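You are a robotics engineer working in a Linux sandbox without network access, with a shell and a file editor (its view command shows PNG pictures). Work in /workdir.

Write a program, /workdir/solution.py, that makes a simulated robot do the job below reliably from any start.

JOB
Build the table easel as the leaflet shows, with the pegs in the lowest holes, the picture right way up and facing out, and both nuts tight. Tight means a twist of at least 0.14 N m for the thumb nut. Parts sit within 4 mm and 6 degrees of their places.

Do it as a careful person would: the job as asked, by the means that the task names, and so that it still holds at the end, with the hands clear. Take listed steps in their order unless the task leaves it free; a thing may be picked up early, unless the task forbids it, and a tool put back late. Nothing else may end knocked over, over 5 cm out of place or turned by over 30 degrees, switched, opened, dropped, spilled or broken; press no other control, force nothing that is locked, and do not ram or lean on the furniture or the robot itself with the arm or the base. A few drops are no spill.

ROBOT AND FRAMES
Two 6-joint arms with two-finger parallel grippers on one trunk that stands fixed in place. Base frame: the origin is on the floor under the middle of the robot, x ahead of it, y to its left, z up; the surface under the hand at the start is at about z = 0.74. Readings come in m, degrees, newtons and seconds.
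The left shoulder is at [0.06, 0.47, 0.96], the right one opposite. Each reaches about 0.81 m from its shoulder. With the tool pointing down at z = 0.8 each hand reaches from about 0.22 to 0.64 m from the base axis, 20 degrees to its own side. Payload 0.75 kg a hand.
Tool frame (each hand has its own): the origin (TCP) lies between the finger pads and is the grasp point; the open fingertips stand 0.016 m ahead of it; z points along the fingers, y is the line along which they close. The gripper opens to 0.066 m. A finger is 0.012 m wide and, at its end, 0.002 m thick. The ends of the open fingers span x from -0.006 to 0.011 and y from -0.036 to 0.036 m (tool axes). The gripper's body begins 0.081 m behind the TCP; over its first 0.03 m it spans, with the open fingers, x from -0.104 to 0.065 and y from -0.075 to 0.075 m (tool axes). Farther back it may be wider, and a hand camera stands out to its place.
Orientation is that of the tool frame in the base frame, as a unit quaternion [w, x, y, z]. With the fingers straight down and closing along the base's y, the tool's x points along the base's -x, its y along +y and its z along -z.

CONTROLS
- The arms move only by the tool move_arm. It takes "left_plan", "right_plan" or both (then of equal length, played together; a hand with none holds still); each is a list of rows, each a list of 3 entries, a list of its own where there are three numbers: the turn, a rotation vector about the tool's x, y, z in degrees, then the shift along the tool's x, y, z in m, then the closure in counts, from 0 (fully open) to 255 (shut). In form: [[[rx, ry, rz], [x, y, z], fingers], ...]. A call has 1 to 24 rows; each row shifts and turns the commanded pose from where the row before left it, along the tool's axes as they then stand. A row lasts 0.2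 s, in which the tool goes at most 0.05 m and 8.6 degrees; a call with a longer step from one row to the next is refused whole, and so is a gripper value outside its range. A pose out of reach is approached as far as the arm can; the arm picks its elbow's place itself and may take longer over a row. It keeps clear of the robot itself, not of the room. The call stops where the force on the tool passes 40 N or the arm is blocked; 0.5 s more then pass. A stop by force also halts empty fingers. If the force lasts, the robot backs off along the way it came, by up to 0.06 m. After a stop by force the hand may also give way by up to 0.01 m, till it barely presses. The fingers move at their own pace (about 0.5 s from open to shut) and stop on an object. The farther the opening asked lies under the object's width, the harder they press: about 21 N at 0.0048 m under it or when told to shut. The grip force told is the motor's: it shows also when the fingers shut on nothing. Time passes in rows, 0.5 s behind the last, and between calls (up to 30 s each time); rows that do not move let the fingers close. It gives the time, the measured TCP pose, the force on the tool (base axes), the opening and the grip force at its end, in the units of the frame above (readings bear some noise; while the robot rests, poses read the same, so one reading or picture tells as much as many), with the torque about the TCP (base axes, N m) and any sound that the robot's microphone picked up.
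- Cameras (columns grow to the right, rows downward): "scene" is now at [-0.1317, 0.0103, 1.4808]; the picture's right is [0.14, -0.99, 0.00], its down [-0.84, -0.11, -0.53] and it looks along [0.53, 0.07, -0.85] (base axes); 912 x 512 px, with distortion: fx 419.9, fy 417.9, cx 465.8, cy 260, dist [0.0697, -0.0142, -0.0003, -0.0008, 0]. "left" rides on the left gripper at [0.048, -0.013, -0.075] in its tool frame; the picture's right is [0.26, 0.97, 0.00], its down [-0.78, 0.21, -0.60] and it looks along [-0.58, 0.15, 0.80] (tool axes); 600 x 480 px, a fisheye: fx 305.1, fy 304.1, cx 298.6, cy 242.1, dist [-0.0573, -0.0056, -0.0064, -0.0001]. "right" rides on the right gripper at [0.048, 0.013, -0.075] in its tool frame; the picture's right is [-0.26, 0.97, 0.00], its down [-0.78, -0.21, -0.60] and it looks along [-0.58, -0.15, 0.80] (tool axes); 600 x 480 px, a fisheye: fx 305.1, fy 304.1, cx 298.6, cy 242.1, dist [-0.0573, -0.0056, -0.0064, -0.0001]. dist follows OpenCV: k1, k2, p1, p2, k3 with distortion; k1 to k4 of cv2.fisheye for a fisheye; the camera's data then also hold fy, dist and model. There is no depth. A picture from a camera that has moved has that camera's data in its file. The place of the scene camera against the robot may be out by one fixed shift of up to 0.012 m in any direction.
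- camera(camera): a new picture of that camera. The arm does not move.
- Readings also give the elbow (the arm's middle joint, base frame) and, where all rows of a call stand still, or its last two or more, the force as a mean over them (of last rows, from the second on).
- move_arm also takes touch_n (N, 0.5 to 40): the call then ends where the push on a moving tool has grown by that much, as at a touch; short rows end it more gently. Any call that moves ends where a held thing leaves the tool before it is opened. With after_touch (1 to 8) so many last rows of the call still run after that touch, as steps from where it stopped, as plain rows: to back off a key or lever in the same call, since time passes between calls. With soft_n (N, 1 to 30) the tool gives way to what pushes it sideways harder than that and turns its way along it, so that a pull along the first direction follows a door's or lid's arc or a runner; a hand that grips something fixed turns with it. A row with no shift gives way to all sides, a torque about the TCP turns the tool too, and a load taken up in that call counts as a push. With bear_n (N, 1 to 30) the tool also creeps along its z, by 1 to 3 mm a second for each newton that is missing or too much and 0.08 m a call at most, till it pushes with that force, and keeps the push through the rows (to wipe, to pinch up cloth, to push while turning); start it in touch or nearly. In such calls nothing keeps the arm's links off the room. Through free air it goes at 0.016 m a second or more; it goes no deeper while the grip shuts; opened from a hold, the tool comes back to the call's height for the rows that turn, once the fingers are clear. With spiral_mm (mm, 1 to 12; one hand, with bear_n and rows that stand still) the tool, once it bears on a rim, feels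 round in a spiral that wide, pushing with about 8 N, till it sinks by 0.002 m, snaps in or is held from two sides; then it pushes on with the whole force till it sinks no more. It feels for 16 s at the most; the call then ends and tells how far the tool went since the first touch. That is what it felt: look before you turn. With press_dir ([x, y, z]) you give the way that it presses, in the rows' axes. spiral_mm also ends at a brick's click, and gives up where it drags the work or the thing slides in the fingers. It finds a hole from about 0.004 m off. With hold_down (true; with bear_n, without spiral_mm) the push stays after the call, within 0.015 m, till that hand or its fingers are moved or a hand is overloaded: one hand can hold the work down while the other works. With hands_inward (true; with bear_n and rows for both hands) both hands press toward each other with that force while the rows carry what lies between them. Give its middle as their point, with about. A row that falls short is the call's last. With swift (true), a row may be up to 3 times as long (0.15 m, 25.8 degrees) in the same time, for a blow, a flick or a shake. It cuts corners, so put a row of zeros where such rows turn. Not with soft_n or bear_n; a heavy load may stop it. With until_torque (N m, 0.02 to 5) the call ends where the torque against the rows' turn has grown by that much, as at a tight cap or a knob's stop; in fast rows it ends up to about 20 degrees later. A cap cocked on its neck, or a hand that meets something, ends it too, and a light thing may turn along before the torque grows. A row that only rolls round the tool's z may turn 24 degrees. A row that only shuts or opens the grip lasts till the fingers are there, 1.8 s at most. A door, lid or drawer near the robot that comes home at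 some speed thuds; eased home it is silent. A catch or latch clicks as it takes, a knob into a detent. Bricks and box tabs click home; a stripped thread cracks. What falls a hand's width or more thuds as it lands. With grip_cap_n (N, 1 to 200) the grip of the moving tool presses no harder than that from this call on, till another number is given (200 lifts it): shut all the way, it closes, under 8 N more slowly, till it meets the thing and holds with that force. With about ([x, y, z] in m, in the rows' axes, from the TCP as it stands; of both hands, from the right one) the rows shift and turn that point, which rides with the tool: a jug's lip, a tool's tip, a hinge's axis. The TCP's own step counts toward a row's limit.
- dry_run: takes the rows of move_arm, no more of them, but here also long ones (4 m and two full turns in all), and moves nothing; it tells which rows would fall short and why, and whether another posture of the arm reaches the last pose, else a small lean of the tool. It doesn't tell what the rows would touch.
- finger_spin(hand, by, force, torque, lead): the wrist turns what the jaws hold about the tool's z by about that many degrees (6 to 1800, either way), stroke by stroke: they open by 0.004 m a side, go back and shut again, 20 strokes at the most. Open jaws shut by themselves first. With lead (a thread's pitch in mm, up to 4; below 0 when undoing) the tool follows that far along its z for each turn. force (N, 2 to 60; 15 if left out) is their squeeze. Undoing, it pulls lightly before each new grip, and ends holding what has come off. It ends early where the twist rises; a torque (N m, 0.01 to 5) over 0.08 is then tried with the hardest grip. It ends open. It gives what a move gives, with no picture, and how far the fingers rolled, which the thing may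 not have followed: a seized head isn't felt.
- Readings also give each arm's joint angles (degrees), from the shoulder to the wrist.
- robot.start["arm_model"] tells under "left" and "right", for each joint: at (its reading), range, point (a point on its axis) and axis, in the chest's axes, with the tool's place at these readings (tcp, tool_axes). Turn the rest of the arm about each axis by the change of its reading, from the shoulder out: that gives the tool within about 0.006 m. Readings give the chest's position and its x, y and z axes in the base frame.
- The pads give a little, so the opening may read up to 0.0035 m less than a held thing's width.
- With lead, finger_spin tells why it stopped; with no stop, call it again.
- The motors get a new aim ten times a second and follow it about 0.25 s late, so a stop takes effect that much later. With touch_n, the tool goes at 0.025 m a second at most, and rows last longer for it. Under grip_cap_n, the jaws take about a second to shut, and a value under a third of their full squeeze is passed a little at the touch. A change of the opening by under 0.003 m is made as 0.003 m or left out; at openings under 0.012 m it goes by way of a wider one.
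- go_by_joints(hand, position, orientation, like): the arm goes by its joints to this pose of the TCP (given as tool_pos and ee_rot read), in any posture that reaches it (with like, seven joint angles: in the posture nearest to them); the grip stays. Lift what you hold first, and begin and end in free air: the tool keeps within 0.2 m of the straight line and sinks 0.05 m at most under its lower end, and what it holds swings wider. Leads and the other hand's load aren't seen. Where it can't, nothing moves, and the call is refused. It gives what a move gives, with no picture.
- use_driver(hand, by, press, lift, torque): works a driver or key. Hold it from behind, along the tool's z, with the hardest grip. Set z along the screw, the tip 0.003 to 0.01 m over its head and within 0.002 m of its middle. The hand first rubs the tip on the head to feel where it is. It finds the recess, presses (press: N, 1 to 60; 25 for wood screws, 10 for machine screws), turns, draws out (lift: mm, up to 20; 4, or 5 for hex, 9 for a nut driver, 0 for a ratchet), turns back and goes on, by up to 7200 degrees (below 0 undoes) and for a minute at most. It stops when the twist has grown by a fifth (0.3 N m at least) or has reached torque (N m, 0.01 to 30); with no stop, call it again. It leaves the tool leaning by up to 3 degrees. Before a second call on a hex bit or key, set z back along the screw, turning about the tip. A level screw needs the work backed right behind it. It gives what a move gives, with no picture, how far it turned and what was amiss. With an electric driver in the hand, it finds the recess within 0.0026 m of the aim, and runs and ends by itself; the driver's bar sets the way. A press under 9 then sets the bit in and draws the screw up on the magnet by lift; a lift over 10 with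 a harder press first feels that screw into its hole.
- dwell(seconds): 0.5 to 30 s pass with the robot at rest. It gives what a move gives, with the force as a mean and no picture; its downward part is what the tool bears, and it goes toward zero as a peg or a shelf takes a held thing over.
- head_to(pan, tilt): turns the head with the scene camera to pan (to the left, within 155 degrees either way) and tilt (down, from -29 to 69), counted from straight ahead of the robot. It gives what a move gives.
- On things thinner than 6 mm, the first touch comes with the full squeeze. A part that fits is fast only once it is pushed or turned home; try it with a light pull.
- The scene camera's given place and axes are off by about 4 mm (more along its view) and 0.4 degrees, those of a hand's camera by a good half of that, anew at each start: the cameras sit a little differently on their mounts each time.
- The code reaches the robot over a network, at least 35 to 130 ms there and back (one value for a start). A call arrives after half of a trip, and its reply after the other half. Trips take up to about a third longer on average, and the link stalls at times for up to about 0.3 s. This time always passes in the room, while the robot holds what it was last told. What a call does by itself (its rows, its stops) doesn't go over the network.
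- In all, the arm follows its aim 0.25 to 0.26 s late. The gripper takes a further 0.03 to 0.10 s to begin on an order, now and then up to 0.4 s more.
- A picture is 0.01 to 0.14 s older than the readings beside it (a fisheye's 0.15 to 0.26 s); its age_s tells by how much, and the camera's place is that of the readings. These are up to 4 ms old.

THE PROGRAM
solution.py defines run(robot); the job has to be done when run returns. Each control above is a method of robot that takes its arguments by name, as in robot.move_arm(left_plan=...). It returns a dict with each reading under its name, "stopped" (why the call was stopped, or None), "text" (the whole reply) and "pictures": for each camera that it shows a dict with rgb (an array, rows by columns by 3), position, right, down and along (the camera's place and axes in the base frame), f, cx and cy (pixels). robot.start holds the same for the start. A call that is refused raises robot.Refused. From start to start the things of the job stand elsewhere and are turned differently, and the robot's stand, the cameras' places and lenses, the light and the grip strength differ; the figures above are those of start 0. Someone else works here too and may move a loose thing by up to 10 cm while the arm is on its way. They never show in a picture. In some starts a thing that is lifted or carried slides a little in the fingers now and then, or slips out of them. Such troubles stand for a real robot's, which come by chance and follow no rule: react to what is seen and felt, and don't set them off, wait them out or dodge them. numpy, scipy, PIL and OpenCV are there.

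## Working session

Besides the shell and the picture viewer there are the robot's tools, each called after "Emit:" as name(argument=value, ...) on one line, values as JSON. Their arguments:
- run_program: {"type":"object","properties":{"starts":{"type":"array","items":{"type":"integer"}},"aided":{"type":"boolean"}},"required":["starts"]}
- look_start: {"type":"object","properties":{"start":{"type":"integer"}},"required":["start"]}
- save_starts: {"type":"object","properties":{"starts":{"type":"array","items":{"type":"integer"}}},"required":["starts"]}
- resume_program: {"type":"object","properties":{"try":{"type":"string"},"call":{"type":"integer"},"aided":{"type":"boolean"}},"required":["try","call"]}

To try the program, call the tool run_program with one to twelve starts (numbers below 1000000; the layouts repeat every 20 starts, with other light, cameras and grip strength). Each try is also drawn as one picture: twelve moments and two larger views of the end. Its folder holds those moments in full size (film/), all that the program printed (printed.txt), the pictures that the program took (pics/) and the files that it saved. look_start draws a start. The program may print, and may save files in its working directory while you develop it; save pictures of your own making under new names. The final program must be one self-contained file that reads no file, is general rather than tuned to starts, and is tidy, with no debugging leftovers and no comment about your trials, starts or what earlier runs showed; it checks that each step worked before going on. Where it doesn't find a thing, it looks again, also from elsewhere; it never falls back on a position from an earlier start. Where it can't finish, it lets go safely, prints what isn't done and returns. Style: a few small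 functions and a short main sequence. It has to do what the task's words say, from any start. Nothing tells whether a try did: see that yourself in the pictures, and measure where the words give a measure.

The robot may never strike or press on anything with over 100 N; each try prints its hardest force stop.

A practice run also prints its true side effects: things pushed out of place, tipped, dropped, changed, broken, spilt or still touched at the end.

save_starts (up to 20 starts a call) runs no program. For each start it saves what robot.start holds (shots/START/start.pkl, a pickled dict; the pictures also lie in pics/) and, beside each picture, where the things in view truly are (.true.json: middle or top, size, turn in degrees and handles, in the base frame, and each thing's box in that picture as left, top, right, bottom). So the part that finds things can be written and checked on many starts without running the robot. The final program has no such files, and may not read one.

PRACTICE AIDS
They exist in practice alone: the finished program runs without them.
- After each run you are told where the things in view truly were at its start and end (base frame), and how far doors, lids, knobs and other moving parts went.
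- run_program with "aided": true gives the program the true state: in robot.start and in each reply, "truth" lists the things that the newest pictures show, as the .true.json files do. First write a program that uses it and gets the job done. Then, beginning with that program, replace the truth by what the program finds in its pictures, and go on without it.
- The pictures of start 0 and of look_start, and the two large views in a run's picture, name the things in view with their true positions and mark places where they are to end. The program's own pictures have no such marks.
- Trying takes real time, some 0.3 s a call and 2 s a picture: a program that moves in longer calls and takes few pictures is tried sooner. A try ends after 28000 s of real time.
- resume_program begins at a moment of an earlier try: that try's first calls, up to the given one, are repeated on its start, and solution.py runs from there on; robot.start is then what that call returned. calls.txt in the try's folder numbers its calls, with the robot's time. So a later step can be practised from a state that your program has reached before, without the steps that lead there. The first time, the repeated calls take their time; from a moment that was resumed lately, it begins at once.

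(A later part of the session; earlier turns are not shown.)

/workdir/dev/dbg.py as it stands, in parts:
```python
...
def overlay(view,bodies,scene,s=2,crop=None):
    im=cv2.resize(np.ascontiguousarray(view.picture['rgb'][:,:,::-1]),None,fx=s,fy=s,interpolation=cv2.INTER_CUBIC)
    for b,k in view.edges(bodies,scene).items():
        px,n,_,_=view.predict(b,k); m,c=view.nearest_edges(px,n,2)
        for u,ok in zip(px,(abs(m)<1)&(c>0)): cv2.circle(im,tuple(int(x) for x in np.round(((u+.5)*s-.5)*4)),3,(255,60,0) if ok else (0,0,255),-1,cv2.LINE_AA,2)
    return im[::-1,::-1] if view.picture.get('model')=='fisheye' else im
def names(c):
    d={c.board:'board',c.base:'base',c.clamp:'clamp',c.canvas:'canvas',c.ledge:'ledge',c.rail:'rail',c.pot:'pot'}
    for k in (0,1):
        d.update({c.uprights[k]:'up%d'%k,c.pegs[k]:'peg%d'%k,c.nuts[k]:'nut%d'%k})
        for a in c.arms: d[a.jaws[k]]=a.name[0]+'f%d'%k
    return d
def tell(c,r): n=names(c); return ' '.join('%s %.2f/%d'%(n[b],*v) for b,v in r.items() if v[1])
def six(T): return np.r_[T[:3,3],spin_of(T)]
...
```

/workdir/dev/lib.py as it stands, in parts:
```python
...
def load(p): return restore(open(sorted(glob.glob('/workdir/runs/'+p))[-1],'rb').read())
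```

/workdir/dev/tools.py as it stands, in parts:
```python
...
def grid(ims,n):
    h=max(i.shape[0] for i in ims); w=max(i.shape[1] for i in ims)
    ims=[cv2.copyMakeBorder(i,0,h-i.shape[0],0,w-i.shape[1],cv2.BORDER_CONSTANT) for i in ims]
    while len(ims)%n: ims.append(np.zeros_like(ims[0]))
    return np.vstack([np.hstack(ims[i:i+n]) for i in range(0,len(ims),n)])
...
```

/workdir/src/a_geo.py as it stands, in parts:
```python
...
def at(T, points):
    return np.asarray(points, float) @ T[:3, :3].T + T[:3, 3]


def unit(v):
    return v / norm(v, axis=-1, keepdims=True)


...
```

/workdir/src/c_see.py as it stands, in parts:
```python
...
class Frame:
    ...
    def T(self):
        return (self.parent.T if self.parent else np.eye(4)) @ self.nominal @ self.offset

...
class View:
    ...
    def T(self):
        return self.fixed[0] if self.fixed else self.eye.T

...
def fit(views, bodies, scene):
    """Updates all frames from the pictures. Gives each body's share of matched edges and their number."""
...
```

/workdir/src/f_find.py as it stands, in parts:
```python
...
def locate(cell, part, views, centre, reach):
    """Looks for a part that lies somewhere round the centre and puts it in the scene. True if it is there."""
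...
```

```bash
cd /workdir/dev; cat build.py hooks.py dbg.py lib.py s1.py tools.py; cat layouts.txt | head -60
```

```text
"usage: build.py steps.py [snapshot]"
import sys,glob,base64
src=''.join(open(f).read() for f in sorted(glob.glob('/workdir/src/[a-y]_*.py')))
st=base64.b64encode(open(glob.glob(sys.argv[2])[0],'rb').read()).decode() if len(sys.argv)>2 else ''
open('/workdir/solution.py','w').write(src+open('/workdir/dev/dbg.py').read()+open('/workdir/dev/hooks.py').read()+open(sys.argv[1]).read()+'\nSTATE=%r\n'%st)
print(len(st),glob.glob(sys.argv[2]) if st else '')
import io
CALLS=[0]; MOVES=[]; NOW=[0]; CELL=[None]; SHOTS=[0]; QUIET=[False]
class Spy:
    def __init__(s,robot): s.robot=robot; s.start=robot.start; s.Refused=robot.Refused; s.last=robot.start
    def __getattr__(s,name):
        def call(**kw):
            r=getattr(s.robot,name)(**kw); CALLS[0]+=1; NOW[0]=r.get('t',NOW[0])
            if 'truth' in r and name=='camera': s.truth={**s.__dict__.get('truth',{}),kw['camera']:r['truth']}
            if name!='camera':
                s.last=r
                ex=[x for x in r['text'].split('\n') if not x.startswith(('left_','right_','chest','head','t:','left joints','right joints'))]
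                if ex or r['stopped']: log('!!',r['stopped'],ex)
            return r
        return call
def log(*a): print('[%d %.0fs]'%(CALLS[0],NOW[0]),*a,flush=True)
class P(pickle.Pickler):
    def persistent_id(s,o):
        if isinstance(o,Spy): return 'ROBOT'
        if isinstance(o,Shape) or (isinstance(o,type) and o.__module__==Frame.__module__):
            for k,v in globals().items():
                if v is o: return k
                if k in('FINGERS','KNUCKLES') and o in v: return '%s[%d]'%(k,v.index(o))
def dumps(x): f=io.BytesIO(); P(f).dump(x); return f.getvalue()
def loads(b,robot=None):
    class U(pickle.Unpickler):
        def persistent_load(s,k): return robot if k=='ROBOT' else eval(k,globals())
    return U(io.BytesIO(b)).load()
def snap(c,tag='',extra=None):
    keep=c.lenses,getattr(c,'views',None); c.views=[]
    c.lenses={k:{**p,'rgb':np.zeros(p['rgb'].shape,np.uint8)} for k,p in c.lenses.items()}
    open('snap_%d%s.pkl'%(CALLS[0],tag and '_'+tag),'wb').write(zlib.compress(dumps((c,Frame.every,Frame.error,Frame.cov,CALLS[0],extra)),1)); c.lenses,c.views=keep
def restore(b,robot=None):
    c,Frame.every,Frame.error,Frame.cov,CALLS[0],extra=loads(zlib.decompress(b),robot); CELL[0]=c; c.extra=extra; return c
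def bare(v):
    w=View(v.picture,v.eye,v.blockers); w.fixed=v.fixed; return w
def hook():
    global fit
    look0,fit0,drive0=Cell.look,fit,Arm.drive
    def look(c,arms,*first):
        if SAVE: before=dumps((Frame.error,Frame.cov,[f.nominal for f in Frame.every]))
        r=look0(c,arms,*first); n=names(c)
        log('look',[a.name[0] for a in arms],tell(c,{b:v for b,v in r.items() if not first or any(b in g for g in first) or (v[1]>60 and v[0]<.5)}))
        cv2.imwrite('look_%04d.jpg'%CALLS[0],np.hstack([overlay(v,c.scene,c.scene,1.5) for v in c.views]),[cv2.IMWRITE_JPEG_QUALITY,85])
        return r
    def drive(a,path,learn=False,**kw):
        q0=a.q; drive0(a,path,learn,**kw); MOVES.append((a.name,q0,np.array(path[-3:]),inverse(inv(a.mount)@a.aim),a.q,learn,bool(a.held)))
    Cell.look,Arm.drive=look,drive
SAVE=False
def state(a,T=None,tag=''):
    r=a.cell.robot.last; e='' if T is None else six(inv(T)@a.hand.T)
    log(tag,a.name[0],'err',e,'q',a.q.round(),'F',r[a.name+'_contact_force'],'w %.1f'%a.width)
def run(robot):
    import traceback
    hook(); robot=Spy(robot)
    if STATE: c=restore(base64.b64decode(STATE),robot); c.note(robot.start) if 'left_tool_pos' in robot.start else 0
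    else: c=CELL[0]=Cell(robot)
    try: steps(c)
    except Exception: print(traceback.format_exc()[-900:])
    snap(c,'end'); pickle.dump(MOVES,open('moves.pkl','wb'))
import pickle, time, base64, zlib
np.set_printoptions(precision=2,suppress=True,linewidth=220)
def reset(): Frame.every,Frame.error,Frame.cov=[],np.zeros(0),np.zeros((0,0))
def overlay(view,bodies,scene,s=2,crop=None):
    im=cv2.resize(np.ascontiguousarray(view.picture['rgb'][:,:,::-1]),None,fx=s,fy=s,interpolation=cv2.INTER_CUBIC)
    for b,k in view.edges(bodies,scene).items():
        px,n,_,_=view.predict(b,k); m,c=view.nearest_edges(px,n,2)
        for u,ok in zip(px,(abs(m)<1)&(c>0)): cv2.circle(im,tuple(int(x) for x in np.round(((u+.5)*s-.5)*4)),3,(255,60,0) if ok else (0,0,255),-1,cv2.LINE_AA,2)
    return im[::-1,::-1] if view.picture.get('model')=='fisheye' else im
def names(c):
    d={c.board:'board',c.base:'base',c.clamp:'clamp',c.canvas:'canvas',c.ledge:'ledge',c.rail:'rail',c.pot:'pot'}
    for k in (0,1):
        d.update({c.uprights[k]:'up%d'%k,c.pegs[k]:'peg%d'%k,c.nuts[k]:'nut%d'%k})
        for a in c.arms: d[a.jaws[k]]=a.name[0]+'f%d'%k
    return d
def tell(c,r): n=names(c); return ' '.join('%s %.2f/%d'%(n[b],*v) for b,v in r.items() if v[1])
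def six(T): return np.r_[T[:3,3],spin_of(T)]
def sigma(f): return np.sqrt(np.diag(Frame.cov)[f.slot])
import glob,pickle,sys,json,time,os
for f in sorted(glob.glob('/workdir/src/[a-y]_*.py'))+['/workdir/dev/dbg.py','/workdir/dev/hooks.py']: exec(compile(open(f).read(),f,'exec'))
from tools import grid
def load(p): return restore(open(sorted(glob.glob('/workdir/runs/'+p))[-1],'rb').read())
def steps(c):
    views,head=survey(c)
    for a in c.arms: log(a.name,'bias',a.bias,'shoulder',Frame.error[a.links[0].slot][:3],'eye',Frame.error[a.eye.slot],'trim',a.trim.ravel())
    log('board',six(c.board.T))
    snap(c,'views',([[bare(v) for v in views[a]] for a in c.arms],bare(head)))
import numpy as np, cv2, json, glob, pickle, sys
sys.path.insert(0,'/workdir/dev')
def loadpic(f):
    d=json.load(open(f.replace('.png','.json'))); d['rgb']=cv2.imread(f)[:,:,::-1].copy(); return d
def proj(p,X):
    X=np.asarray(X,float); d=np.array(p['dist'])
    if p['model']=='fisheye':
        r=np.hypot(X[...,0],X[...,1])+1e-12; t=np.arctan2(r,X[...,2])
        s=t*(1+d[0]*t**2+d[1]*t**4+d[2]*t**6+d[3]*t**8)/r
        u,v=X[...,0]*s,X[...,1]*s
    else:
        x,y=X[...,0]/X[...,2],X[...,1]/X[...,2]; r2=x*x+y*y; k=1+d[0]*r2+d[1]*r2**2+d[4]*r2**3
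        u=x*k+2*d[2]*x*y+d[3]*(r2+2*x*x); v=y*k+d[2]*(r2+2*y*y)+2*d[3]*x*y
    return np.stack([p['f']*u+p['cx'],p['fy']*v+p['cy']],-1)
def view(p,target,half,size=700,up=(0,0,1)):
    "pinhole view toward a world point"
    C=np.array([p['right'],p['down'],p['along']]).T
    z=np.array(target)-p['position']; D=np.linalg.norm(z); z/=D
    x=np.cross(z,up); x/=np.linalg.norm(x); y=np.cross(z,x)
    a=np.linspace(-half/D,half/D,size); U,V=np.meshgrid(a,a)
    W=U[...,None]*x+V[...,None]*y+z
    m=proj(p,W@C).astype(np.float32)
    return cv2.remap(p['rgb'][:,:,::-1],m[...,0],m[...,1],cv2.INTER_CUBIC)
def grid(ims,n):
    h=max(i.shape[0] for i in ims); w=max(i.shape[1] for i in ims)
    ims=[cv2.copyMakeBorder(i,0,h-i.shape[0],0,w-i.shape[1],cv2.BORDER_CONSTANT) for i in ims]
    while len(ims)%n: ims.append(np.zeros_like(ims[0]))
    return np.vstack([np.hstack(ims[i:i+n]) for i in range(0,len(ims),n)])
def ortho(p,z,x0,x1,y0,y1,s=3,C=None,org=(0,0)):
    "top view, x up, y left; mm"
    if C is None:
        C=np.eye(4); C[:3,:3]=np.array([p['right'],p['down'],p['along']]).T; C[:3,3]=np.array(p['position'])*1000
    xs=np.arange(x1,x0,-1/s); ys=np.arange(y1,y0,-1/s); Yy,Xx=np.meshgrid(ys,xs)
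    W=np.stack([Xx+org[0],Yy+org[1],np.full_like(Xx,z)],-1)
    m=proj(p,(W-C[:3,3])@C[:3,:3]).astype(np.float32)
    im=cv2.remap(np.ascontiguousarray(p['rgb'][:,:,::-1]),m[...,0],m[...,1],cv2.INTER_CUBIC)
    for x in range(int(np.ceil(x0/20))*20,x1,20):
        v=int((x1-x)*s); cv2.line(im,(0,v),(8,v),(255,0,0),1); cv2.putText(im,str(x),(10,v+4),0,0.4,(255,0,0),1)
        for y in range(int(np.ceil(y0/20))*20,y1,20): cv2.circle(im,(int((y1-y)*s),v),1,(255,0,0),-1)
    for y in range(int(np.ceil(y0/20))*20,y1,20):
        u=int((y1-y)*s); cv2.line(im,(u,0),(u,8),(255,0,0),1); cv2.putText(im,str(y),(u-12,20),0,0.35,(255,0,0),1)
    return im
def scat(x,y,t,w=300,h=220):
    im=np.full((h,w,3),255,np.uint8); x=np.array(x,float); y=np.array(y,float)
    u=(x-x.min())/(np.ptp(x)+1e-9)*(w-50)+40; v=h-20-(y-y.min())/(np.ptp(y)+1e-9)*(h-45)
    for a,b in zip(u,v): cv2.circle(im,(int(a),int(b)),2,(200,0,0),-1)
    P=lambda s,p: cv2.putText(im,s,p,0,0.38,(0,0,0),1)
    P(t,(60,12)); P('%.1f'%y.max(),(0,28)); P('%.1f'%y.min(),(0,h-20)); P('%.1f'%x.min(),(35,h-4)); P('%.1f'%x.max(),(w-40,h-4))
    cv2.rectangle(im,(0,0),(w-1,h-1),(180,180,180)); return imcat: layouts.txt: No such file or directory
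```

```bash
cd /workdir; cat layouts.txt; ls start0/pics v | head -80; cat shots/0/pics/000_scene.true.json | head -c 5000
```

```text
== 0 [0.339, 0.05, 0.764] -90.0 [0.8, 0.32, 0.049]
   blue dipper pot    [0.106, 0.276, 0.772] 108.0 0 [0.047, 0.046, 0.046] 
   blue tray          [0.26, -0.185, 0.752] -90.0 0 [0.1, 0.13, 0.025] 
   canvas clamp bar   [-0.012, -0.265, 0.762] -90.0 0 [0.17, 0.049, 0.02] 
   canvas ledge       [-0.096, -0.265, 0.761] -90.0 0 [0.21, 0.053, 0.025] 
   easel base         [0.03, 0.0, 0.776] -90.0 0 [0.22, 0.23, 0.054] 
   easel head rail    [0.03, -0.285, 0.76] 92.0 90 [0.16, 0.022, 0.012] 
   easel leaflet      [0.29, 0.271, 0.873] -95.0 0 [0.42, 0.193, 0.265] 
   easel upright      [-0.011, 0.165, 0.769] -90.0 90 [0.016, 0.016, 0.272] 
   easel upright      [-0.011, 0.215, 0.769] -90.0 90 [0.016, 0.016, 0.272] 
   flower canvas      [0.125, -0.265, 0.812] -90.0 0 [0.178, 0.015, 0.127] 
   ledge peg          [0.039, 0.287, 0.777] -90.0 94 [0.016, 0.016, 0.043] 
   ledge peg          [0.039, 0.343, 0.777] -90.0 94 [0.016, 0.016, 0.043] 
   thumb nut          [-0.024, 0.269, 0.756] 177.0 0 [0.028, 0.028, 0.015] 
   thumb nut          [-0.014, 0.364, 0.756] 87.0 0 [0.028, 0.028, 0.015] 
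== 1 [0.389, -0.05, 0.764] -90.0 [0.8, 0.32, 0.049]
   blue dipper pot    [0.105, 0.397, 0.772] -179.0 0 [0.047, 0.046, 0.046] 
   blue tray          [0.26, -0.185, 0.752] -90.0 0 [0.1, 0.13, 0.025] 
   canvas clamp bar   [-0.012, -0.265, 0.762] -90.0 0 [0.17, 0.049, 0.02] 
   canvas ledge       [-0.096, -0.265, 0.761] -90.0 0 [0.21, 0.053, 0.025] 
   easel base         [0.03, 0.0, 0.776] -90.0 0 [0.22, 0.23, 0.054] 
   easel head rail    [0.06, -0.265, 0.764] -90.0 0 [0.16, 0.022, 0.012] 
   easel leaflet      [0.293, 0.295, 0.873] -95.0 0 [0.42, 0.193, 0.265] 
   easel upright      [-0.011, 0.165, 0.769] -90.0 90 [0.016, 0.016, 0.272] 
   easel upright      [-0.011, 0.215, 0.769] -90.0 90 [0.016, 0.016, 0.272] 
   flower canvas      [0.125, -0.265, 0.812] -90.0 0 [0.178, 0.015, 0.127] 
   ledge peg          [0.039, 0.287, 0.777] -90.0 94 [0.016, 0.016, 0.043] 
   ledge peg          [0.039, 0.343, 0.777] -90.0 94 [0.016, 0.016, 0.043] 
   thumb nut          [-0.12, 0.299, 0.756] 131.0 0 [0.028, 0.028, 0.015] 
   thumb nut          [-0.044, 0.364, 0.756] -112.0 0 [0.028, 0.028, 0.015] 
== 2 [0.339, -0.05, 0.764] -90.0 [0.8, 0.32, 0.049]
   blue dipper pot    [0.128, 0.351, 0.772] 24.0 0 [0.047, 0.046, 0.046] 
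   blue tray          [0.26, -0.185, 0.752] -90.0 0 [0.1, 0.13, 0.025] 
   canvas clamp bar   [-0.012, -0.265, 0.762] -90.0 0 [0.17, 0.049, 0.02] 
   canvas ledge       [-0.096, -0.265, 0.761] -90.0 0 [0.21, 0.053, 0.025] 
   easel base         [0.03, 0.0, 0.776] -90.0 0 [0.22, 0.23, 0.054] 
   easel head rail    [0.06, -0.265, 0.764] -90.0 0 [0.16, 0.022, 0.012] 
   easel upright      [-0.011, 0.165, 0.769] -90.0 90 [0.016, 0.016, 0.272] 
   easel upright      [-0.011, 0.215, 0.769] -90.0 90 [0.016, 0.016, 0.272] 
   flower canvas      [0.125, -0.265, 0.812] -90.0 0 [0.178, 0.015, 0.127] 
   ledge peg          [0.039, 0.287, 0.777] -90.0 94 [0.016, 0.016, 0.043] 
   ledge peg          [0.039, 0.343, 0.777] -90.0 94 [0.016, 0.016, 0.043] 
   thumb nut          [-0.028, 0.275, 0.756] 127.0 0 [0.028, 0.028, 0.015] 
   thumb nut          [-0.013, 0.352, 0.756] 162.0 0 [0.028, 0.028, 0.015] 
== 3 [0.439, -0.05, 0.764] -90.0 [0.8, 0.32, 0.049]
   blue dipper pot    [-0.004, 0.417, 0.768] -60.0 16 [0.047, 0.046, 0.046] 
   canvas clamp bar   [-0.012, -0.265, 0.762] -90.0 0 [0.17, 0.049, 0.02] 
   canvas ledge       [-0.127, -0.263, 0.761] 93.0 0 [0.21, 0.053, 0.025] 
   easel base         [0.03, 0.0, 0.776] -90.0 0 [0.22, 0.23, 0.054] 
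   easel head rail    [0.06, -0.265, 0.764] -90.0 0 [0.16, 0.022, 0.012] 
   easel upright      [-0.011, 0.165, 0.769] -90.0 90 [0.016, 0.016, 0.272] 
   easel upright      [-0.011, 0.215, 0.769] -90.0 90 [0.016, 0.016, 0.272] 
   flower canvas      [0.125, -0.265, 0.812] -90.0 0 [0.178, 0.015, 0.127] 
   ledge peg          [0.039, 0.287, 0.777] -90.0 94 [0.016, 0.016, 0.043] 
   ledge peg          [0.039, 0.343, 0.777] -90.0 94 [0.016, 0.016, 0.043] 
   thumb nut          [-0.128, 0.309, 0.756] 78.0 0 [0.028, 0.028, 0.015] 
   thumb nut          [-0.081, 0.41, 0.751] 43.0 42 [0.028, 0.028, 0.015] 
== 4 [0.439, 0.0, 0.764] -90.0 [0.8, 0.32, 0.049]
   blue dipper pot    [0.116, 0.362, 0.772] 139.0 0 [0.047, 0.046, 0.046] 
   blue tray          [0.26, -0.185, 0.752] -90.0 0 [0.1, 0.13, 0.025] 
   canvas clamp bar   [-0.012, -0.265, 0.762] -90.0 0 [0.17, 0.049, 0.02] 
   canvas ledge       [-0.096, -0.265, 0.761] -90.0 0 [0.21, 0.053, 0.025] 
   easel base         [0.03, 0.0, 0.776] -90.0 0 [0.22, 0.23, 0.054] 
   easel head rail    [0.06, -0.265, 0.764] -90.0 0 [0.16, 0.022, 0.012] 
   easel upright      [-0.011, 0.165, 0.769] -90.0 90 [0.016, 0.016, 0.272] 
   easel upright      [-0.011, 0.215, 0.769] -90.0 90 [0.016, 0.016, 0.272] 
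   flower canvas      [0.125, -0.265, 0.812] -90.0 0 [0.178, 0.015, 0.127] 
   ledge peg          [0.039, 0.287, 0.777] -90.0 94 [0.016, 0.016, 0.043] 
   ledge peg          [0.039, 0.343, 0.777] -90.0 94 [0.016, 0.016, 0.043] 
   thumb nut          [-0.04, 0.387, 0.756] 0.0 0 [0.028, 0.028, 0.015] 
   thumb nut          [-0.018, 0.281, 0.756] 63.0 0 [0.028, 0.028, 0.015] 
== 5 [0.489, -0.05, 0.764] -90.0 [0.8, 0.32, 0.049]
   blue dipper pot    [0.074, 0.417, 0.768] 116.0 16 [0.047, 0.046, 0.046] 
   canvas clamp bar   [-0.012, -0.265, 0.762] -90.0 0 [0.17, 0.049, 0.02] 
   canvas ledge       [-0.096, -0.265, 0.761] -90.0 0 [0.21, 0.053, 0.025] 
   easel base         [0.03, 0.0, 0.776] -90.0 0 [0.22, 0.23, 0.054] 
   easel head rail    [0.06, -0.265, 0.764] -90.0 0 [0.16, 0.022, 0.012] 
   easel upright      [-0.011, 0.165, 0.769] -90.0 90 [0.016, 0.016, 0.272] 
   easel upright      [-0.011, 0.215, 0.769] -90.0 90 [0.016, 0.016, 0.272] 
   flower canvas      [0.125, -0.265, 0.812] -90.0 0 [0.178, 0.015, 0.127] 
   ledge peg          [0.039, 0.287, 0.777] -90.0 94 [0.016, 0.016, 0.043] 
   ledge peg          [0.039, 0.343, 0.777] -90.0 94 [0.016, 0.016, 0.043] 
   thumb nut          [-0.128, 0.262, 0.756] 100.0 0 [0.028, 0.028, 0.015] 
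   thumb nut          [-0.017, 0.344, 0.756] -156.0 0 [0.028, 0.028, 0.015] 
== 6 [0.489, -0.05, 0.764] -90.0 [0.8, 0.32, 0.049]
   blue dipper pot    [-0.116, 0.29, 0.772] 79.0 0 [0.047, 0.046, 0.046] 
   canvas clamp bar   [-0.012, -0.265, 0.762] -90.0 0 [0.17, 0.049, 0.02] 
   canvas ledge       [-0.096, -0.265, 0.761] -90.0 0 [0.21, 0.053, 0.025] 
   easel base         [0.03, 0.0, 0.776] -90.0 0 [0.22, 0.23, 0.054] 
   easel head rail    [0.06, -0.265, 0.764] -90.0 0 [0.16, 0.022, 0.012] 
   easel upright      [-0.011, 0.165, 0.769] -90.0 90 [0.016, 0.016, 0.272] 
   easel upright      [-0.011, 0.215, 0.769] -90.0 90 [0.016, 0.016, 0.272] 
   flower canvas      [0.125, -0.265, 0.812] -90.0 0 [0.178, 0.015, 0.127] 
   ledge peg          [0.039, 0.287, 0.777] -90.0 94 [0.016, 0.016, 0.043] 
   ledge peg          [0.039, 0.343, 0.777] -90.0 94 [0.016, 0.016, 0.043] 
   thumb nut          [-0.143, 0.392, 0.756] -175.0 0 [0.028, 0.028, 0.015] 
   thumb nut          [-0.056, 0.289, 0.756] -18.0 0 [0.028, 0.028, 0.015] 
== 7 [0.489, -0.05, 0.764] -90.0 [0.8, 0.32, 0.049]
   blue dipper pot    [0.106, 0.274, 0.772] 82.0 0 [0.047, 0.046, 0.046] 
   canvas clamp bar   [-0.012, -0.265, 0.762] -90.0 0 [0.17, 0.049, 0.02] 
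   canvas ledge       [-0.096, -0.265, 0.761] -90.0 0 [0.21, 0.053, 0.025] 
   easel base         [0.03, 0.0, 0.776] -90.0 0 [0.22, 0.23, 0.054] 
   easel head rail    [0.068, -0.206, 0.762] 76.0 5 [0.16, 0.022, 0.012] 
   easel upright      [-0.011, 0.165, 0.769] -90.0 90 [0.016, 0.016, 0.272] 
   easel upright      [-0.011, 0.215, 0.769] -90.0 90 [0.016, 0.016, 0.272] 
   flower canvas      [0.125, -0.265, 0.812] -90.0 0 [0.178, 0.015, 0.127] 
   ledge peg          [0.039, 0.287, 0.777] -90.0 94 [0.016, 0.016, 0.043] 
   ledge peg          [0.039, 0.343, 0.777] -90.0 94 [0.016, 0.016, 0.043] 
   thumb nut          [-0.13, 0.319, 0.756] -147.0 0 [0.028, 0.028, 0.015] 
   thumb nut          [-0.094, 0.37, 0.756] 148.0 0 [0.028, 0.028, 0.015] 
== 8 [0.339, 0.0, 0.764] -90.0 [0.8, 0.32, 0.049]
   blue dipper pot    [0.132, 0.411, 0.769] -144.0 22 [0.047, 0.046, 0.046] 
   canvas clamp bar   [-0.012, -0.265, 0.762] -90.0 0 [0.17, 0.049, 0.02] 
   canvas ledge       [-0.096, -0.265, 0.761] -90.0 0 [0.21, 0.053, 0.025] 
   easel base         [0.03, 0.0, 0.776] -90.0 0 [0.22, 0.23, 0.054] 
   easel head rail    [0.06, -0.265, 0.764] -90.0 0 [0.16, 0.022, 0.012] 
   easel leaflet      [0.312, 0.213, 0.873] -96.0 0 [0.42, 0.193, 0.265] 
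   easel upright      [-0.011, 0.165, 0.769] -90.0 90 [0.016, 0.016, 0.272] 
   easel upright      [-0.011, 0.215, 0.769] -90.0 90 [0.016, 0.016, 0.272] 
   flower canvas      [0.125, -0.265, 0.812] -90.0 0 [0.178, 0.015, 0.127] 
   ledge peg          [0.039, 0.287, 0.777] -90.0 94 [0.016, 0.016, 0.043] 
   ledge peg          [0.039, 0.343, 0.777] -90.0 94 [0.016, 0.016, 0.043] 
   thumb nut          [-0.066, 0.384, 0.756] -69.0 0 [0.028, 0.028, 0.015] 
   thumb nut          [-0.016, 0.276, 0.756] -116.0 0 [0.028, 0.028, 0.015] 
== 9 [0.489, -0.05, 0.764] -90.0 [0.8, 0.32, 0.049]
   blue dipper pot    [0.052, 0.413, 0.769] 85.0 19 [0.047, 0.046, 0.046] 
   canvas clamp bar   [-0.012, -0.265, 0.762] -90.0 0 [0.17, 0.049, 0.02] 
   canvas ledge       [-0.096, -0.265, 0.761] -90.0 0 [0.21, 0.053, 0.025] 
   easel base         [0.03, 0.0, 0.776] -90.0 0 [0.22, 0.23, 0.054] 
   easel head rail    [0.06, -0.265, 0.764] -90.0 0 [0.16, 0.022, 0.012] 
   easel upright      [-0.011, 0.165, 0.769] -90.0 90 [0.016, 0.016, 0.272] 
   easel upright      [-0.011, 0.215, 0.769] -90.0 90 [0.016, 0.016, 0.272] 
   flower canvas      [0.125, -0.265, 0.812] -90.0 0 [0.178, 0.015, 0.127] 
   ledge peg          [0.039, 0.287, 0.777] -90.0 94 [0.016, 0.016, 0.043] 
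   ledge peg          [0.039, 0.343, 0.777] -90.0 94 [0.016, 0.016, 0.043] 
   thumb nut          [-0.14, 0.302, 0.756] -56.0 0 [0.028, 0.028, 0.015] 
   thumb nut          [-0.051, 0.325, 0.756] -124.0 0 [0.028, 0.028, 0.015] 
== 10 [0.389, 0.05, 0.764] -90.0 [0.8, 0.32, 0.049]
   blue dipper pot    [0.13, 0.337, 0.772] 41.0 0 [0.047, 0.046, 0.046] 
   blue tray          [0.26, -0.185, 0.752] -90.0 0 [0.1, 0.13, 0.025] 
   canvas clamp bar   [-0.012, -0.265, 0.762] -90.0 0 [0.17, 0.049, 0.02] 
   canvas ledge       [-0.096, -0.265, 0.761] -90.0 0 [0.21, 0.053, 0.025] 
   easel base         [0.03, 0.0, 0.776] -90.0 0 [0.22, 0.23, 0.054] 
   easel head rail    [0.063, -0.218, 0.763] 81.0 6 [0.16, 0.022, 0.012] 
   easel leaflet      [0.305, 0.254, 0.873] -87.0 0 [0.42, 0.193, 0.265] 
   easel upright      [-0.011, 0.165, 0.769] -90.0 90 [0.016, 0.016, 0.272] 
   easel upright      [-0.011, 0.215, 0.769] -90.0 90 [0.016, 0.016, 0.272] 
   flower canvas      [0.125, -0.265, 0.812] -90.0 0 [0.178, 0.015, 0.127] 
   ledge peg          [0.039, 0.287, 0.777] -90.0 94 [0.016, 0.016, 0.043] 
   ledge peg          [0.039, 0.343, 0.777] -90.0 94 [0.016, 0.016, 0.043] 
   thumb nut          [-0.131, 0.323, 0.756] 131.0 0 [0.028, 0.028, 0.015] 
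   thumb nut          [-0.072, 0.39, 0.756] -170.0 0 [0.028, 0.028, 0.015] 
== 11 [0.489, -0.05, 0.764] -90.0 [0.8, 0.32, 0.049]
   blue dipper pot    [0.107, 0.346, 0.772] 81.0 0 [0.047, 0.046, 0.046] 
   blue tray          [0.26, -0.185, 0.752] -90.0 0 [0.1, 0.13, 0.025] 
   canvas clamp bar   [-0.012, -0.265, 0.762] -90.0 0 [0.17, 0.049, 0.02] 
   canvas ledge       [-0.104, -0.282, 0.761] -104.0 0 [0.21, 0.053, 0.025] 
   easel base         [0.03, 0.0, 0.776] -90.0 0 [0.22, 0.23, 0.054] 
   easel head rail    [0.06, -0.265, 0.764] -90.0 0 [0.16, 0.022, 0.012] 
   easel upright      [-0.011, 0.165, 0.769] -90.0 90 [0.016, 0.016, 0.272] 
   easel upright      [-0.011, 0.215, 0.769] -90.0 90 [0.016, 0.016, 0.272] 
   flower canvas      [0.125, -0.265, 0.812] -90.0 0 [0.178, 0.015, 0.127] 
   ledge peg          [0.039, 0.287, 0.777] -90.0 94 [0.016, 0.016, 0.043] 
   ledge peg          [0.039, 0.343, 0.777] -90.0 94 [0.016, 0.016, 0.043] 
   thumb nut          [-0.116, 0.269, 0.756] -52.0 0 [0.028, 0.028, 0.015] 
   thumb nut          [-0.008, 0.308, 0.756] -157.0 0 [0.028, 0.028, 0.015] 
== 12 [0.489, 0.0, 0.764] -90.0 [0.8, 0.32, 0.049]
   blue dipper pot    [0.085, 0.393, 0.772] -16.0 0 [0.047, 0.046, 0.046] 
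   canvas clamp bar   [-0.012, -0.265, 0.762] -90.0 0 [0.17, 0.049, 0.02] 
   canvas ledge       [-0.128, -0.217, 0.761] -92.0 0 [0.21, 0.053, 0.025] 
   easel base         [0.03, 0.0, 0.776] -90.0 0 [0.22, 0.23, 0.054] 
   easel head rail    [0.049, -0.222, 0.764] 90.0 6 [0.16, 0.022, 0.012] 
   easel upright      [-0.011, 0.165, 0.769] -90.0 90 [0.016, 0.016, 0.272] 
   easel upright      [-0.011, 0.215, 0.769] -90.0 90 [0.016, 0.016, 0.272] 
   flower canvas      [0.125, -0.265, 0.812] -90.0 0 [0.178, 0.015, 0.127] 
   ledge peg          [0.039, 0.287, 0.777] -90.0 94 [0.016, 0.016, 0.043] 
   ledge peg          [0.039, 0.343, 0.777] -90.0 94 [0.016, 0.016, 0.043] 
   thumb nut          [-0.051, 0.317, 0.756] 31.0 0 [0.028, 0.028, 0.015] 
   thumb nut          [0.014, 0.261, 0.756] 141.0 0 [0.028, 0.028, 0.015] 
== 13 [0.489, -0.05, 0.764] -90.0 [0.8, 0.32, 0.049]
   blue dipper pot    [0.114, 0.377, 0.772] -50.0 0 [0.047, 0.046, 0.046] 
   canvas clamp bar   [-0.012, -0.265, 0.762] -90.0 0 [0.17, 0.049, 0.02] 
   canvas ledge       [-0.096, -0.265, 0.761] -90.0 0 [0.21, 0.053, 0.025] 
   easel base         [0.03, 0.0, 0.776] -90.0 0 [0.22, 0.23, 0.054] 
   easel head rail    [0.05, -0.243, 0.764] -88.0 0 [0.16, 0.022, 0.012] 
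   easel upright      [-0.011, 0.165, 0.769] -90.0 90 [0.016, 0.016, 0.272] 
   easel upright      [-0.011, 0.215, 0.769] -90.0 90 [0.016, 0.016, 0.272] 
   flower canvas      [0.125, -0.265, 0.812] -90.0 0 [0.178, 0.015, 0.127] 
   ledge peg          [0.039, 0.287, 0.777] -90.0 94 [0.016, 0.016, 0.043] 
   ledge peg          [0.039, 0.343, 0.777] -90.0 94 [0.016, 0.016, 0.043] 
   thumb nut          [-0.104, 0.412, 0.749] 35.0 12 [0.028, 0.028, 0.015] 
   thumb nut          [-0.069, 0.268, 0.756] 83.0 0 [0.028, 0.028, 0.015] 
== 14 [0.389, 0.05, 0.764] -90.0 [0.8, 0.32, 0.049]
   blue dipper pot    [-0.085, 0.382, 0.772] -80.0 0 [0.047, 0.046, 0.046] 
   blue tray          [0.26, -0.185, 0.752] -90.0 0 [0.1, 0.13, 0.025] 
   canvas clamp bar   [-0.012, -0.265, 0.762] -90.0 0 [0.17, 0.049, 0.02] 
   canvas ledge       [-0.108, -0.297, 0.761] 94.0 0 [0.21, 0.053, 0.025] 
   easel base         [0.03, 0.0, 0.776] -90.0 0 [0.22, 0.23, 0.054] 
   easel head rail    [0.06, -0.265, 0.764] -90.0 0 [0.16, 0.022, 0.012] 
   easel upright      [-0.011, 0.165, 0.769] -90.0 90 [0.016, 0.016, 0.272] 
   easel upright      [-0.011, 0.215, 0.769] -90.0 90 [0.016, 0.016, 0.272] 
   flower canvas      [0.125, -0.265, 0.812] -90.0 0 [0.178, 0.015, 0.127] 
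   ledge peg          [0.039, 0.287, 0.777] -90.0 94 [0.016, 0.016, 0.043] 
   ledge peg          [0.039, 0.343, 0.777] -90.0 94 [0.016, 0.016, 0.043] 
   thumb nut          [-0.145, 0.361, 0.756] 117.0 0 [0.028, 0.028, 0.015] 
   thumb nut          [-0.094, 0.287, 0.756] -81.0 0 [0.028, 0.028, 0.015] 
== 15 [0.439, -0.05, 0.764] -90.0 [0.8, 0.32, 0.049]
   blue dipper pot    [0.064, 0.414, 0.769] -30.0 19 [0.047, 0.046, 0.046] 
   canvas clamp bar   [-0.012, -0.265, 0.762] -90.0 0 [0.17, 0.049, 0.02] 
   canvas ledge       [-0.116, -0.318, 0.761] 84.0 0 [0.21, 0.053, 0.025] 
   easel base         [0.03, 0.0, 0.776] -90.0 0 [0.22, 0.23, 0.054] 
   easel head rail    [0.06, -0.265, 0.764] -90.0 0 [0.16, 0.022, 0.012] 
   easel upright      [-0.011, 0.165, 0.769] -90.0 90 [0.016, 0.016, 0.272] 
   easel upright      [-0.011, 0.215, 0.769] -90.0 90 [0.016, 0.016, 0.272] 
   flower canvas      [0.125, -0.265, 0.812] -90.0 0 [0.178, 0.015, 0.127] 
   ledge peg          [0.039, 0.287, 0.777] -90.0 94 [0.016, 0.016, 0.043] 
   ledge peg          [0.039, 0.343, 0.777] -90.0 94 [0.016, 0.016, 0.043] 
   thumb nut          [-0.066, 0.414, 0.753] 175.0 90 [0.028, 0.028, 0.015] 
   thumb nut          [-0.003, 0.282, 0.756] 89.0 0 [0.028, 0.028, 0.015] 
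== 16 [0.489, -0.05, 0.764] -90.0 [0.8, 0.32, 0.049]
   blue dipper pot    [0.064, 0.394, 0.772] 102.0 0 [0.047, 0.046, 0.046] 
   canvas clamp bar   [-0.012, -0.265, 0.762] -90.0 0 [0.17, 0.049, 0.02] 
   canvas ledge       [-0.096, -0.265, 0.761] -90.0 0 [0.21, 0.053, 0.025] 
   easel base         [0.03, 0.0, 0.776] -90.0 0 [0.22, 0.23, 0.054] 
   easel head rail    [0.06, -0.265, 0.764] -90.0 0 [0.16, 0.022, 0.012] 
   easel upright      [-0.011, 0.165, 0.769] -90.0 90 [0.016, 0.016, 0.272] 
   easel upright      [-0.011, 0.215, 0.769] -90.0 90 [0.016, 0.016, 0.272] 
   flower canvas      [0.125, -0.265, 0.812] -90.0 0 [0.178, 0.015, 0.127] 
   ledge peg          [0.039, 0.287, 0.777] -90.0 94 [0.016, 0.016, 0.043] 
   ledge peg          [0.039, 0.343, 0.777] -90.0 94 [0.016, 0.016, 0.043] 
   thumb nut          [-0.125, 0.284, 0.756] 100.0 0 [0.028, 0.028, 0.015] 
   thumb nut          [0.002, 0.386, 0.756] 146.0 0 [0.028, 0.028, 0.015] 
== 17 [0.389, -0.05, 0.764] -90.0 [0.8, 0.32, 0.049]
   blue dipper pot    [0.084, 0.412, 0.769] 143.0 21 [0.047, 0.046, 0.046] 
   blue tray          [0.26, -0.185, 0.752] -90.0 0 [0.1, 0.13, 0.025] 
   canvas clamp bar   [-0.012, -0.265, 0.762] -90.0 0 [0.17, 0.049, 0.02] 
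   canvas ledge       [-0.096, -0.265, 0.761] -90.0 0 [0.21, 0.053, 0.025] 
   easel base         [0.03, 0.0, 0.776] -90.0 0 [0.22, 0.23, 0.054] 
   easel head rail    [0.06, -0.265, 0.764] -90.0 0 [0.16, 0.022, 0.012] 
   easel upright      [-0.011, 0.165, 0.769] -90.0 90 [0.016, 0.016, 0.272] 
   easel upright      [-0.011, 0.215, 0.769] -90.0 90 [0.016, 0.016, 0.272] 
   flower canvas      [0.125, -0.265, 0.812] -90.0 0 [0.178, 0.015, 0.127] 
   ledge peg          [0.039, 0.287, 0.777] -90.0 94 [0.016, 0.016, 0.043] 
   ledge peg          [0.039, 0.343, 0.777] -90.0 94 [0.016, 0.016, 0.043] 
   thumb nut          [-0.143, 0.304, 0.756] -114.0 0 [0.028, 0.028, 0.015] 
   thumb nut          [-0.062, 0.409, 0.749] -73.0 14 [0.028, 0.028, 0.015] 
== 18 [0.489, -0.05, 0.764] -90.0 [0.8, 0.32, 0.049]
   blue dipper pot    [-0.004, 0.396, 0.772] -131.0 0 [0.047, 0.046, 0.046] 
   canvas clamp bar   [-0.012, -0.265, 0.762] -90.0 0 [0.17, 0.049, 0.02] 
   canvas ledge       [-0.096, -0.265, 0.761] -90.0 0 [0.21, 0.053, 0.025] 
   easel base         [0.03, 0.0, 0.776] -90.0 0 [0.22, 0.23, 0.054] 
   easel head rail    [0.087, -0.27, 0.755] 92.0 0 [0.16, 0.022, 0.012] 
   easel upright      [-0.011, 0.165, 0.769] -90.0 90 [0.016, 0.016, 0.272] 
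   easel upright      [-0.011, 0.215, 0.769] -90.0 90 [0.016, 0.016, 0.272] 
   flower canvas      [0.125, -0.265, 0.812] -90.0 0 [0.178, 0.015, 0.127] 
   ledge peg          [0.039, 0.287, 0.777] -90.0 94 [0.016, 0.016, 0.043] 
   ledge peg          [0.039, 0.343, 0.777] -90.0 94 [0.016, 0.016, 0.043] 
   thumb nut          [-0.127, 0.252, 0.756] 83.0 0 [0.028, 0.028, 0.015] 
   thumb nut          [-0.116, 0.302, 0.756] 60.0 0 [0.028, 0.028, 0.015] 
== 19 [0.339, 0.0, 0.764] -90.0 [0.8, 0.32, 0.049]
   blue dipper pot    [-0.104, 0.355, 0.772] -100.0 0 [0.047, 0.046, 0.046] 
   blue tray          [0.26, -0.185, 0.752] -90.0 0 [0.1, 0.13, 0.025] 
   canvas clamp bar   [-0.012, -0.265, 0.762] -90.0 0 [0.17, 0.049, 0.02] 
   canvas ledge       [-0.096, -0.265, 0.761] -90.0 0 [0.21, 0.053, 0.025] 
   easel base         [0.03, 0.0, 0.776] -90.0 0 [0.22, 0.23, 0.054] 
   easel head rail    [0.06, -0.265, 0.764] -90.0 0 [0.16, 0.022, 0.012] 
   easel leaflet      [0.329, 0.18, 0.873] -100.0 0 [0.42, 0.193, 0.265] 
   easel upright      [-0.011, 0.165, 0.769] -90.0 90 [0.016, 0.016, 0.272] 
   easel upright      [-0.011, 0.215, 0.769] -90.0 90 [0.016, 0.016, 0.272] 
   flower canvas      [0.125, -0.265, 0.812] -90.0 0 [0.178, 0.015, 0.127] 
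   ledge peg          [0.039, 0.287, 0.777] -90.0 94 [0.016, 0.016, 0.043] 
   ledge peg          [0.039, 0.343, 0.777] -90.0 94 [0.016, 0.016, 0.043] 
   thumb nut          [-0.009, 0.268, 0.756] -33.0 0 [0.028, 0.028, 0.015] 
   thumb nut          [0.003, 0.39, 0.756] 84.0 0 [0.028, 0.028, 0.015] 
start0/pics:
000_left.json
000_left.png
000_right.json
000_right.png
000_scene.json
000_scene.png

v:
a.png
all0.png
all1.png
b.png
c.png
{"time_s": 0.0, "things": [{"name": "easel upright", "centre": [0.328, 0.215, 0.769], "size": [0.016, 0.016, 0.272], "yaw": -90.0, "tilt": 90, "foot_top_z": [0.761, 0.777], "box": [376, 190, 412, 295]}, {"name": "ledge peg", "centre": [0.378, 0.393, 0.777], "size": [0.016, 0.016, 0.043], "yaw": -90.0, "tilt": 94, "foot_top_z": [0.767, 0.786], "box": [307, 202, 318, 222]}, {"name": "easel upright", "centre": [0.328, 0.265, 0.769], "size": [0.016, 0.016, 0.272], "yaw": -90.0, "tilt": 90, "foot_top_z": [0.761, 0.777], "box": [350, 187, 389, 292]}, {"name": "ledge peg", "centre": [0.378, 0.337, 0.777], "size": [0.016, 0.016, 0.043], "yaw": -90.0, "tilt": 94, "foot_top_z": [0.767, 0.786], "box": [334, 214, 344, 225]}, {"name": "canvas ledge", "centre": [0.243, -0.215, 0.761], "size": [0.21, 0.053, 0.025], "yaw": -90.0, "tilt": 0, "foot_top_z": [0.749, 0.774], "box": [552, 288, 675, 332]}, {"name": "flower canvas", "centre": [0.464, -0.215, 0.812], "size": [0.178, 0.015, 0.127], "yaw": -90.0, "tilt": 0, "foot_top_z": [0.749, 0.876], "box": [562, 170, 669, 226]}, {"name": "canvas clamp bar", "centre": [0.327, -0.215, 0.762], "size": [0.17, 0.049, 0.02], "yaw": -90.0, "tilt": 0, "foot_top_z": [0.752, 0.772], "box": [564, 252, 658, 288]}, {"name": "easel head rail", "centre": [0.369, -0.235, 0.76], "size": [0.16, 0.022, 0.012], "yaw": 92.0, "tilt":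 90, "foot_top_z": [0.749, 0.771], "box": [576, 245, 662, 262]}, {"name": "blue dipper pot", "centre": [0.445, 0.326, 0.772], "size": [0.047, 0.046, 0.046], "yaw": 108.0, "tilt": 0, "foot_top_z": [0.749, 0.795], "box": [341, 177, 368, 207]}, {"name": "thumb nut", "centre": [0.315, 0.319, 0.756], "size": [0.028, 0.028, 0.015], "yaw": 177.0, "tilt": 0, "foot_top_z": [0.749, 0.764], "box": [335, 238, 350, 252]}, {"name": "thumb nut", "centre": [0.325, 0.414, 0.756], "size": [0.028, 0.028, 0.015], "yaw": 87.0, "tilt": 0, "foot_top_z": [0.749, 0.764], "box": [291, 229, 306, 242]}, {"name": "easel base", "centre": [0.369, 0.05, 0.776], "size": [0.22, 0.23, 0.054], "yaw": -90.0, "tilt": 0, "foot_top_z": [0.749, 0.803], "box": [413, 185, 535, 295]}, {"name": "easel work board", "centre": [0.339, 0.05, 0.764], "size": [0.8, 0.32, 0.049], "yaw": -90.0, "tilt": 0, "foot_top_z": [0.74, 0.789], "box": [263, 175, 686, 333]}, {"name": "easel leaflet", "centre": [0.629, 0.321, 0.873], "size": [0.42, 0.193, 0.265], "yaw": -95.0, "tilt": 0, "foot_top_z": [0.74, 1.005], "box": [270, 13, 470, 187]}, {"name": "blue tray", "centre": [0.599, -0.135, 0.752], "size": [0.1, 0.13, 0.025], "yaw": -90.0, "tilt": 0, "foot_top_z": [0.74, 0.765], "box": [545, 144, 592, 192]}]}
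```

View /workdir/start0/pics/000_scene.png

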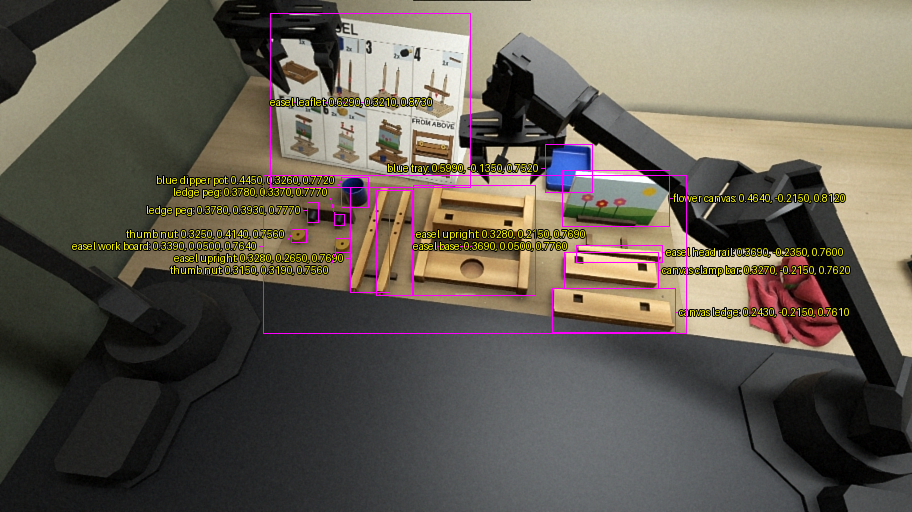

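```bash
cd /workdir/dev; export OMP_NUM_THREADS=1; cat > l1.py <<'E'
from lib import *
for run in ('010_start0','010_start3'):
    c=load(run+'/snap_*_views.pkl'); (L,R),head=c.extra
    print(run,six(c.board.T))
    for part,views,centre,reach in ((c.ledge,R,(-100,-265),70),(c.rail,R,(60,-265),70),(c.pot,L,(0,340),150),(c.nuts[0],L,(-50,340),130),(c.nuts[1],L,(-50,340),130)):
        t=time.time()
        p=at(c.board.T,(*centre,0))
        vs=sorted(views,key=lambda v:-(unit(p-v.T[:3,3])@v.T[:3,2]))[:3]+[head]
        ok=locate(c,part,vs,centre,reach)
        print(names(c)[part],ok,six(part.T),at(part.T,(part.shape.corners.min(0)+part.shape.corners.max(0))/2),'%.1fs'%(time.time()-t),tell(c,fit(vs,[part],c.scene)) if ok else '')
    cv2.imwrite('/workdir/v/%s.png'%run,grid([overlay(v,c.scene,c.scene,1) for v in L+R],4))
E
python l1.py
```

```text
010_start0 [344.04  46.48 749.08   0.     0.    -0.45]
ledge True [ 253.32 -218.46  747.18    0.18   -0.55   -0.56] [ 242.9  -218.4   759.58] 5.5s ledge 0.91/1252
rail True [ 377.87 -237.67  758.97  126.22    2.06 -126.8 ] [ 371.87 -237.85  759.  ] 8.6s rail 0.88/556
pot True [453.6  322.92 744.47  -1.01   3.03  -1.9 ] [454.82 323.31 767.44] 2.9s pot 0.71/263
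nut0 True [333.67 412.35 747.93  -0.67   0.81  -0.72] [333.77 412.44 755.43] 3.7s nut0 0.92/288
nut1 True [333.92 412.56 748.03  -0.42   0.62   0.17] [334.   412.62 755.53] 3.6s nut1 0.92/288
010_start3 [438.76 -51.98 749.28   0.     0.     0.1 ]
ledge True [ 303.18 -316.74  748.59   -0.49    0.25 -176.39] [ 313.53 -316.13  761.03] 5.5s ledge 0.85/1320
rail True [ 499.26 -317.41  758.05    0.72   -0.02 -179.98] [ 499.21 -317.4   764.05] 7.0s rail 0.83/810
pot True [429.43 359.46 746.46 -15.53   3.83  -3.83] [431.16 365.56 768.57] 2.1s pot 0.84/212
nut0 True [311.08 257.06 749.09   0.66  -0.13   0.11] [311.06 256.97 756.59] 2.8s nut0 0.90/415
nut1 True [311.03 257.21 749.25   0.67  -0.15  -0.01] [311.01 257.13 756.75] 2.6s nut1 0.91/412
```

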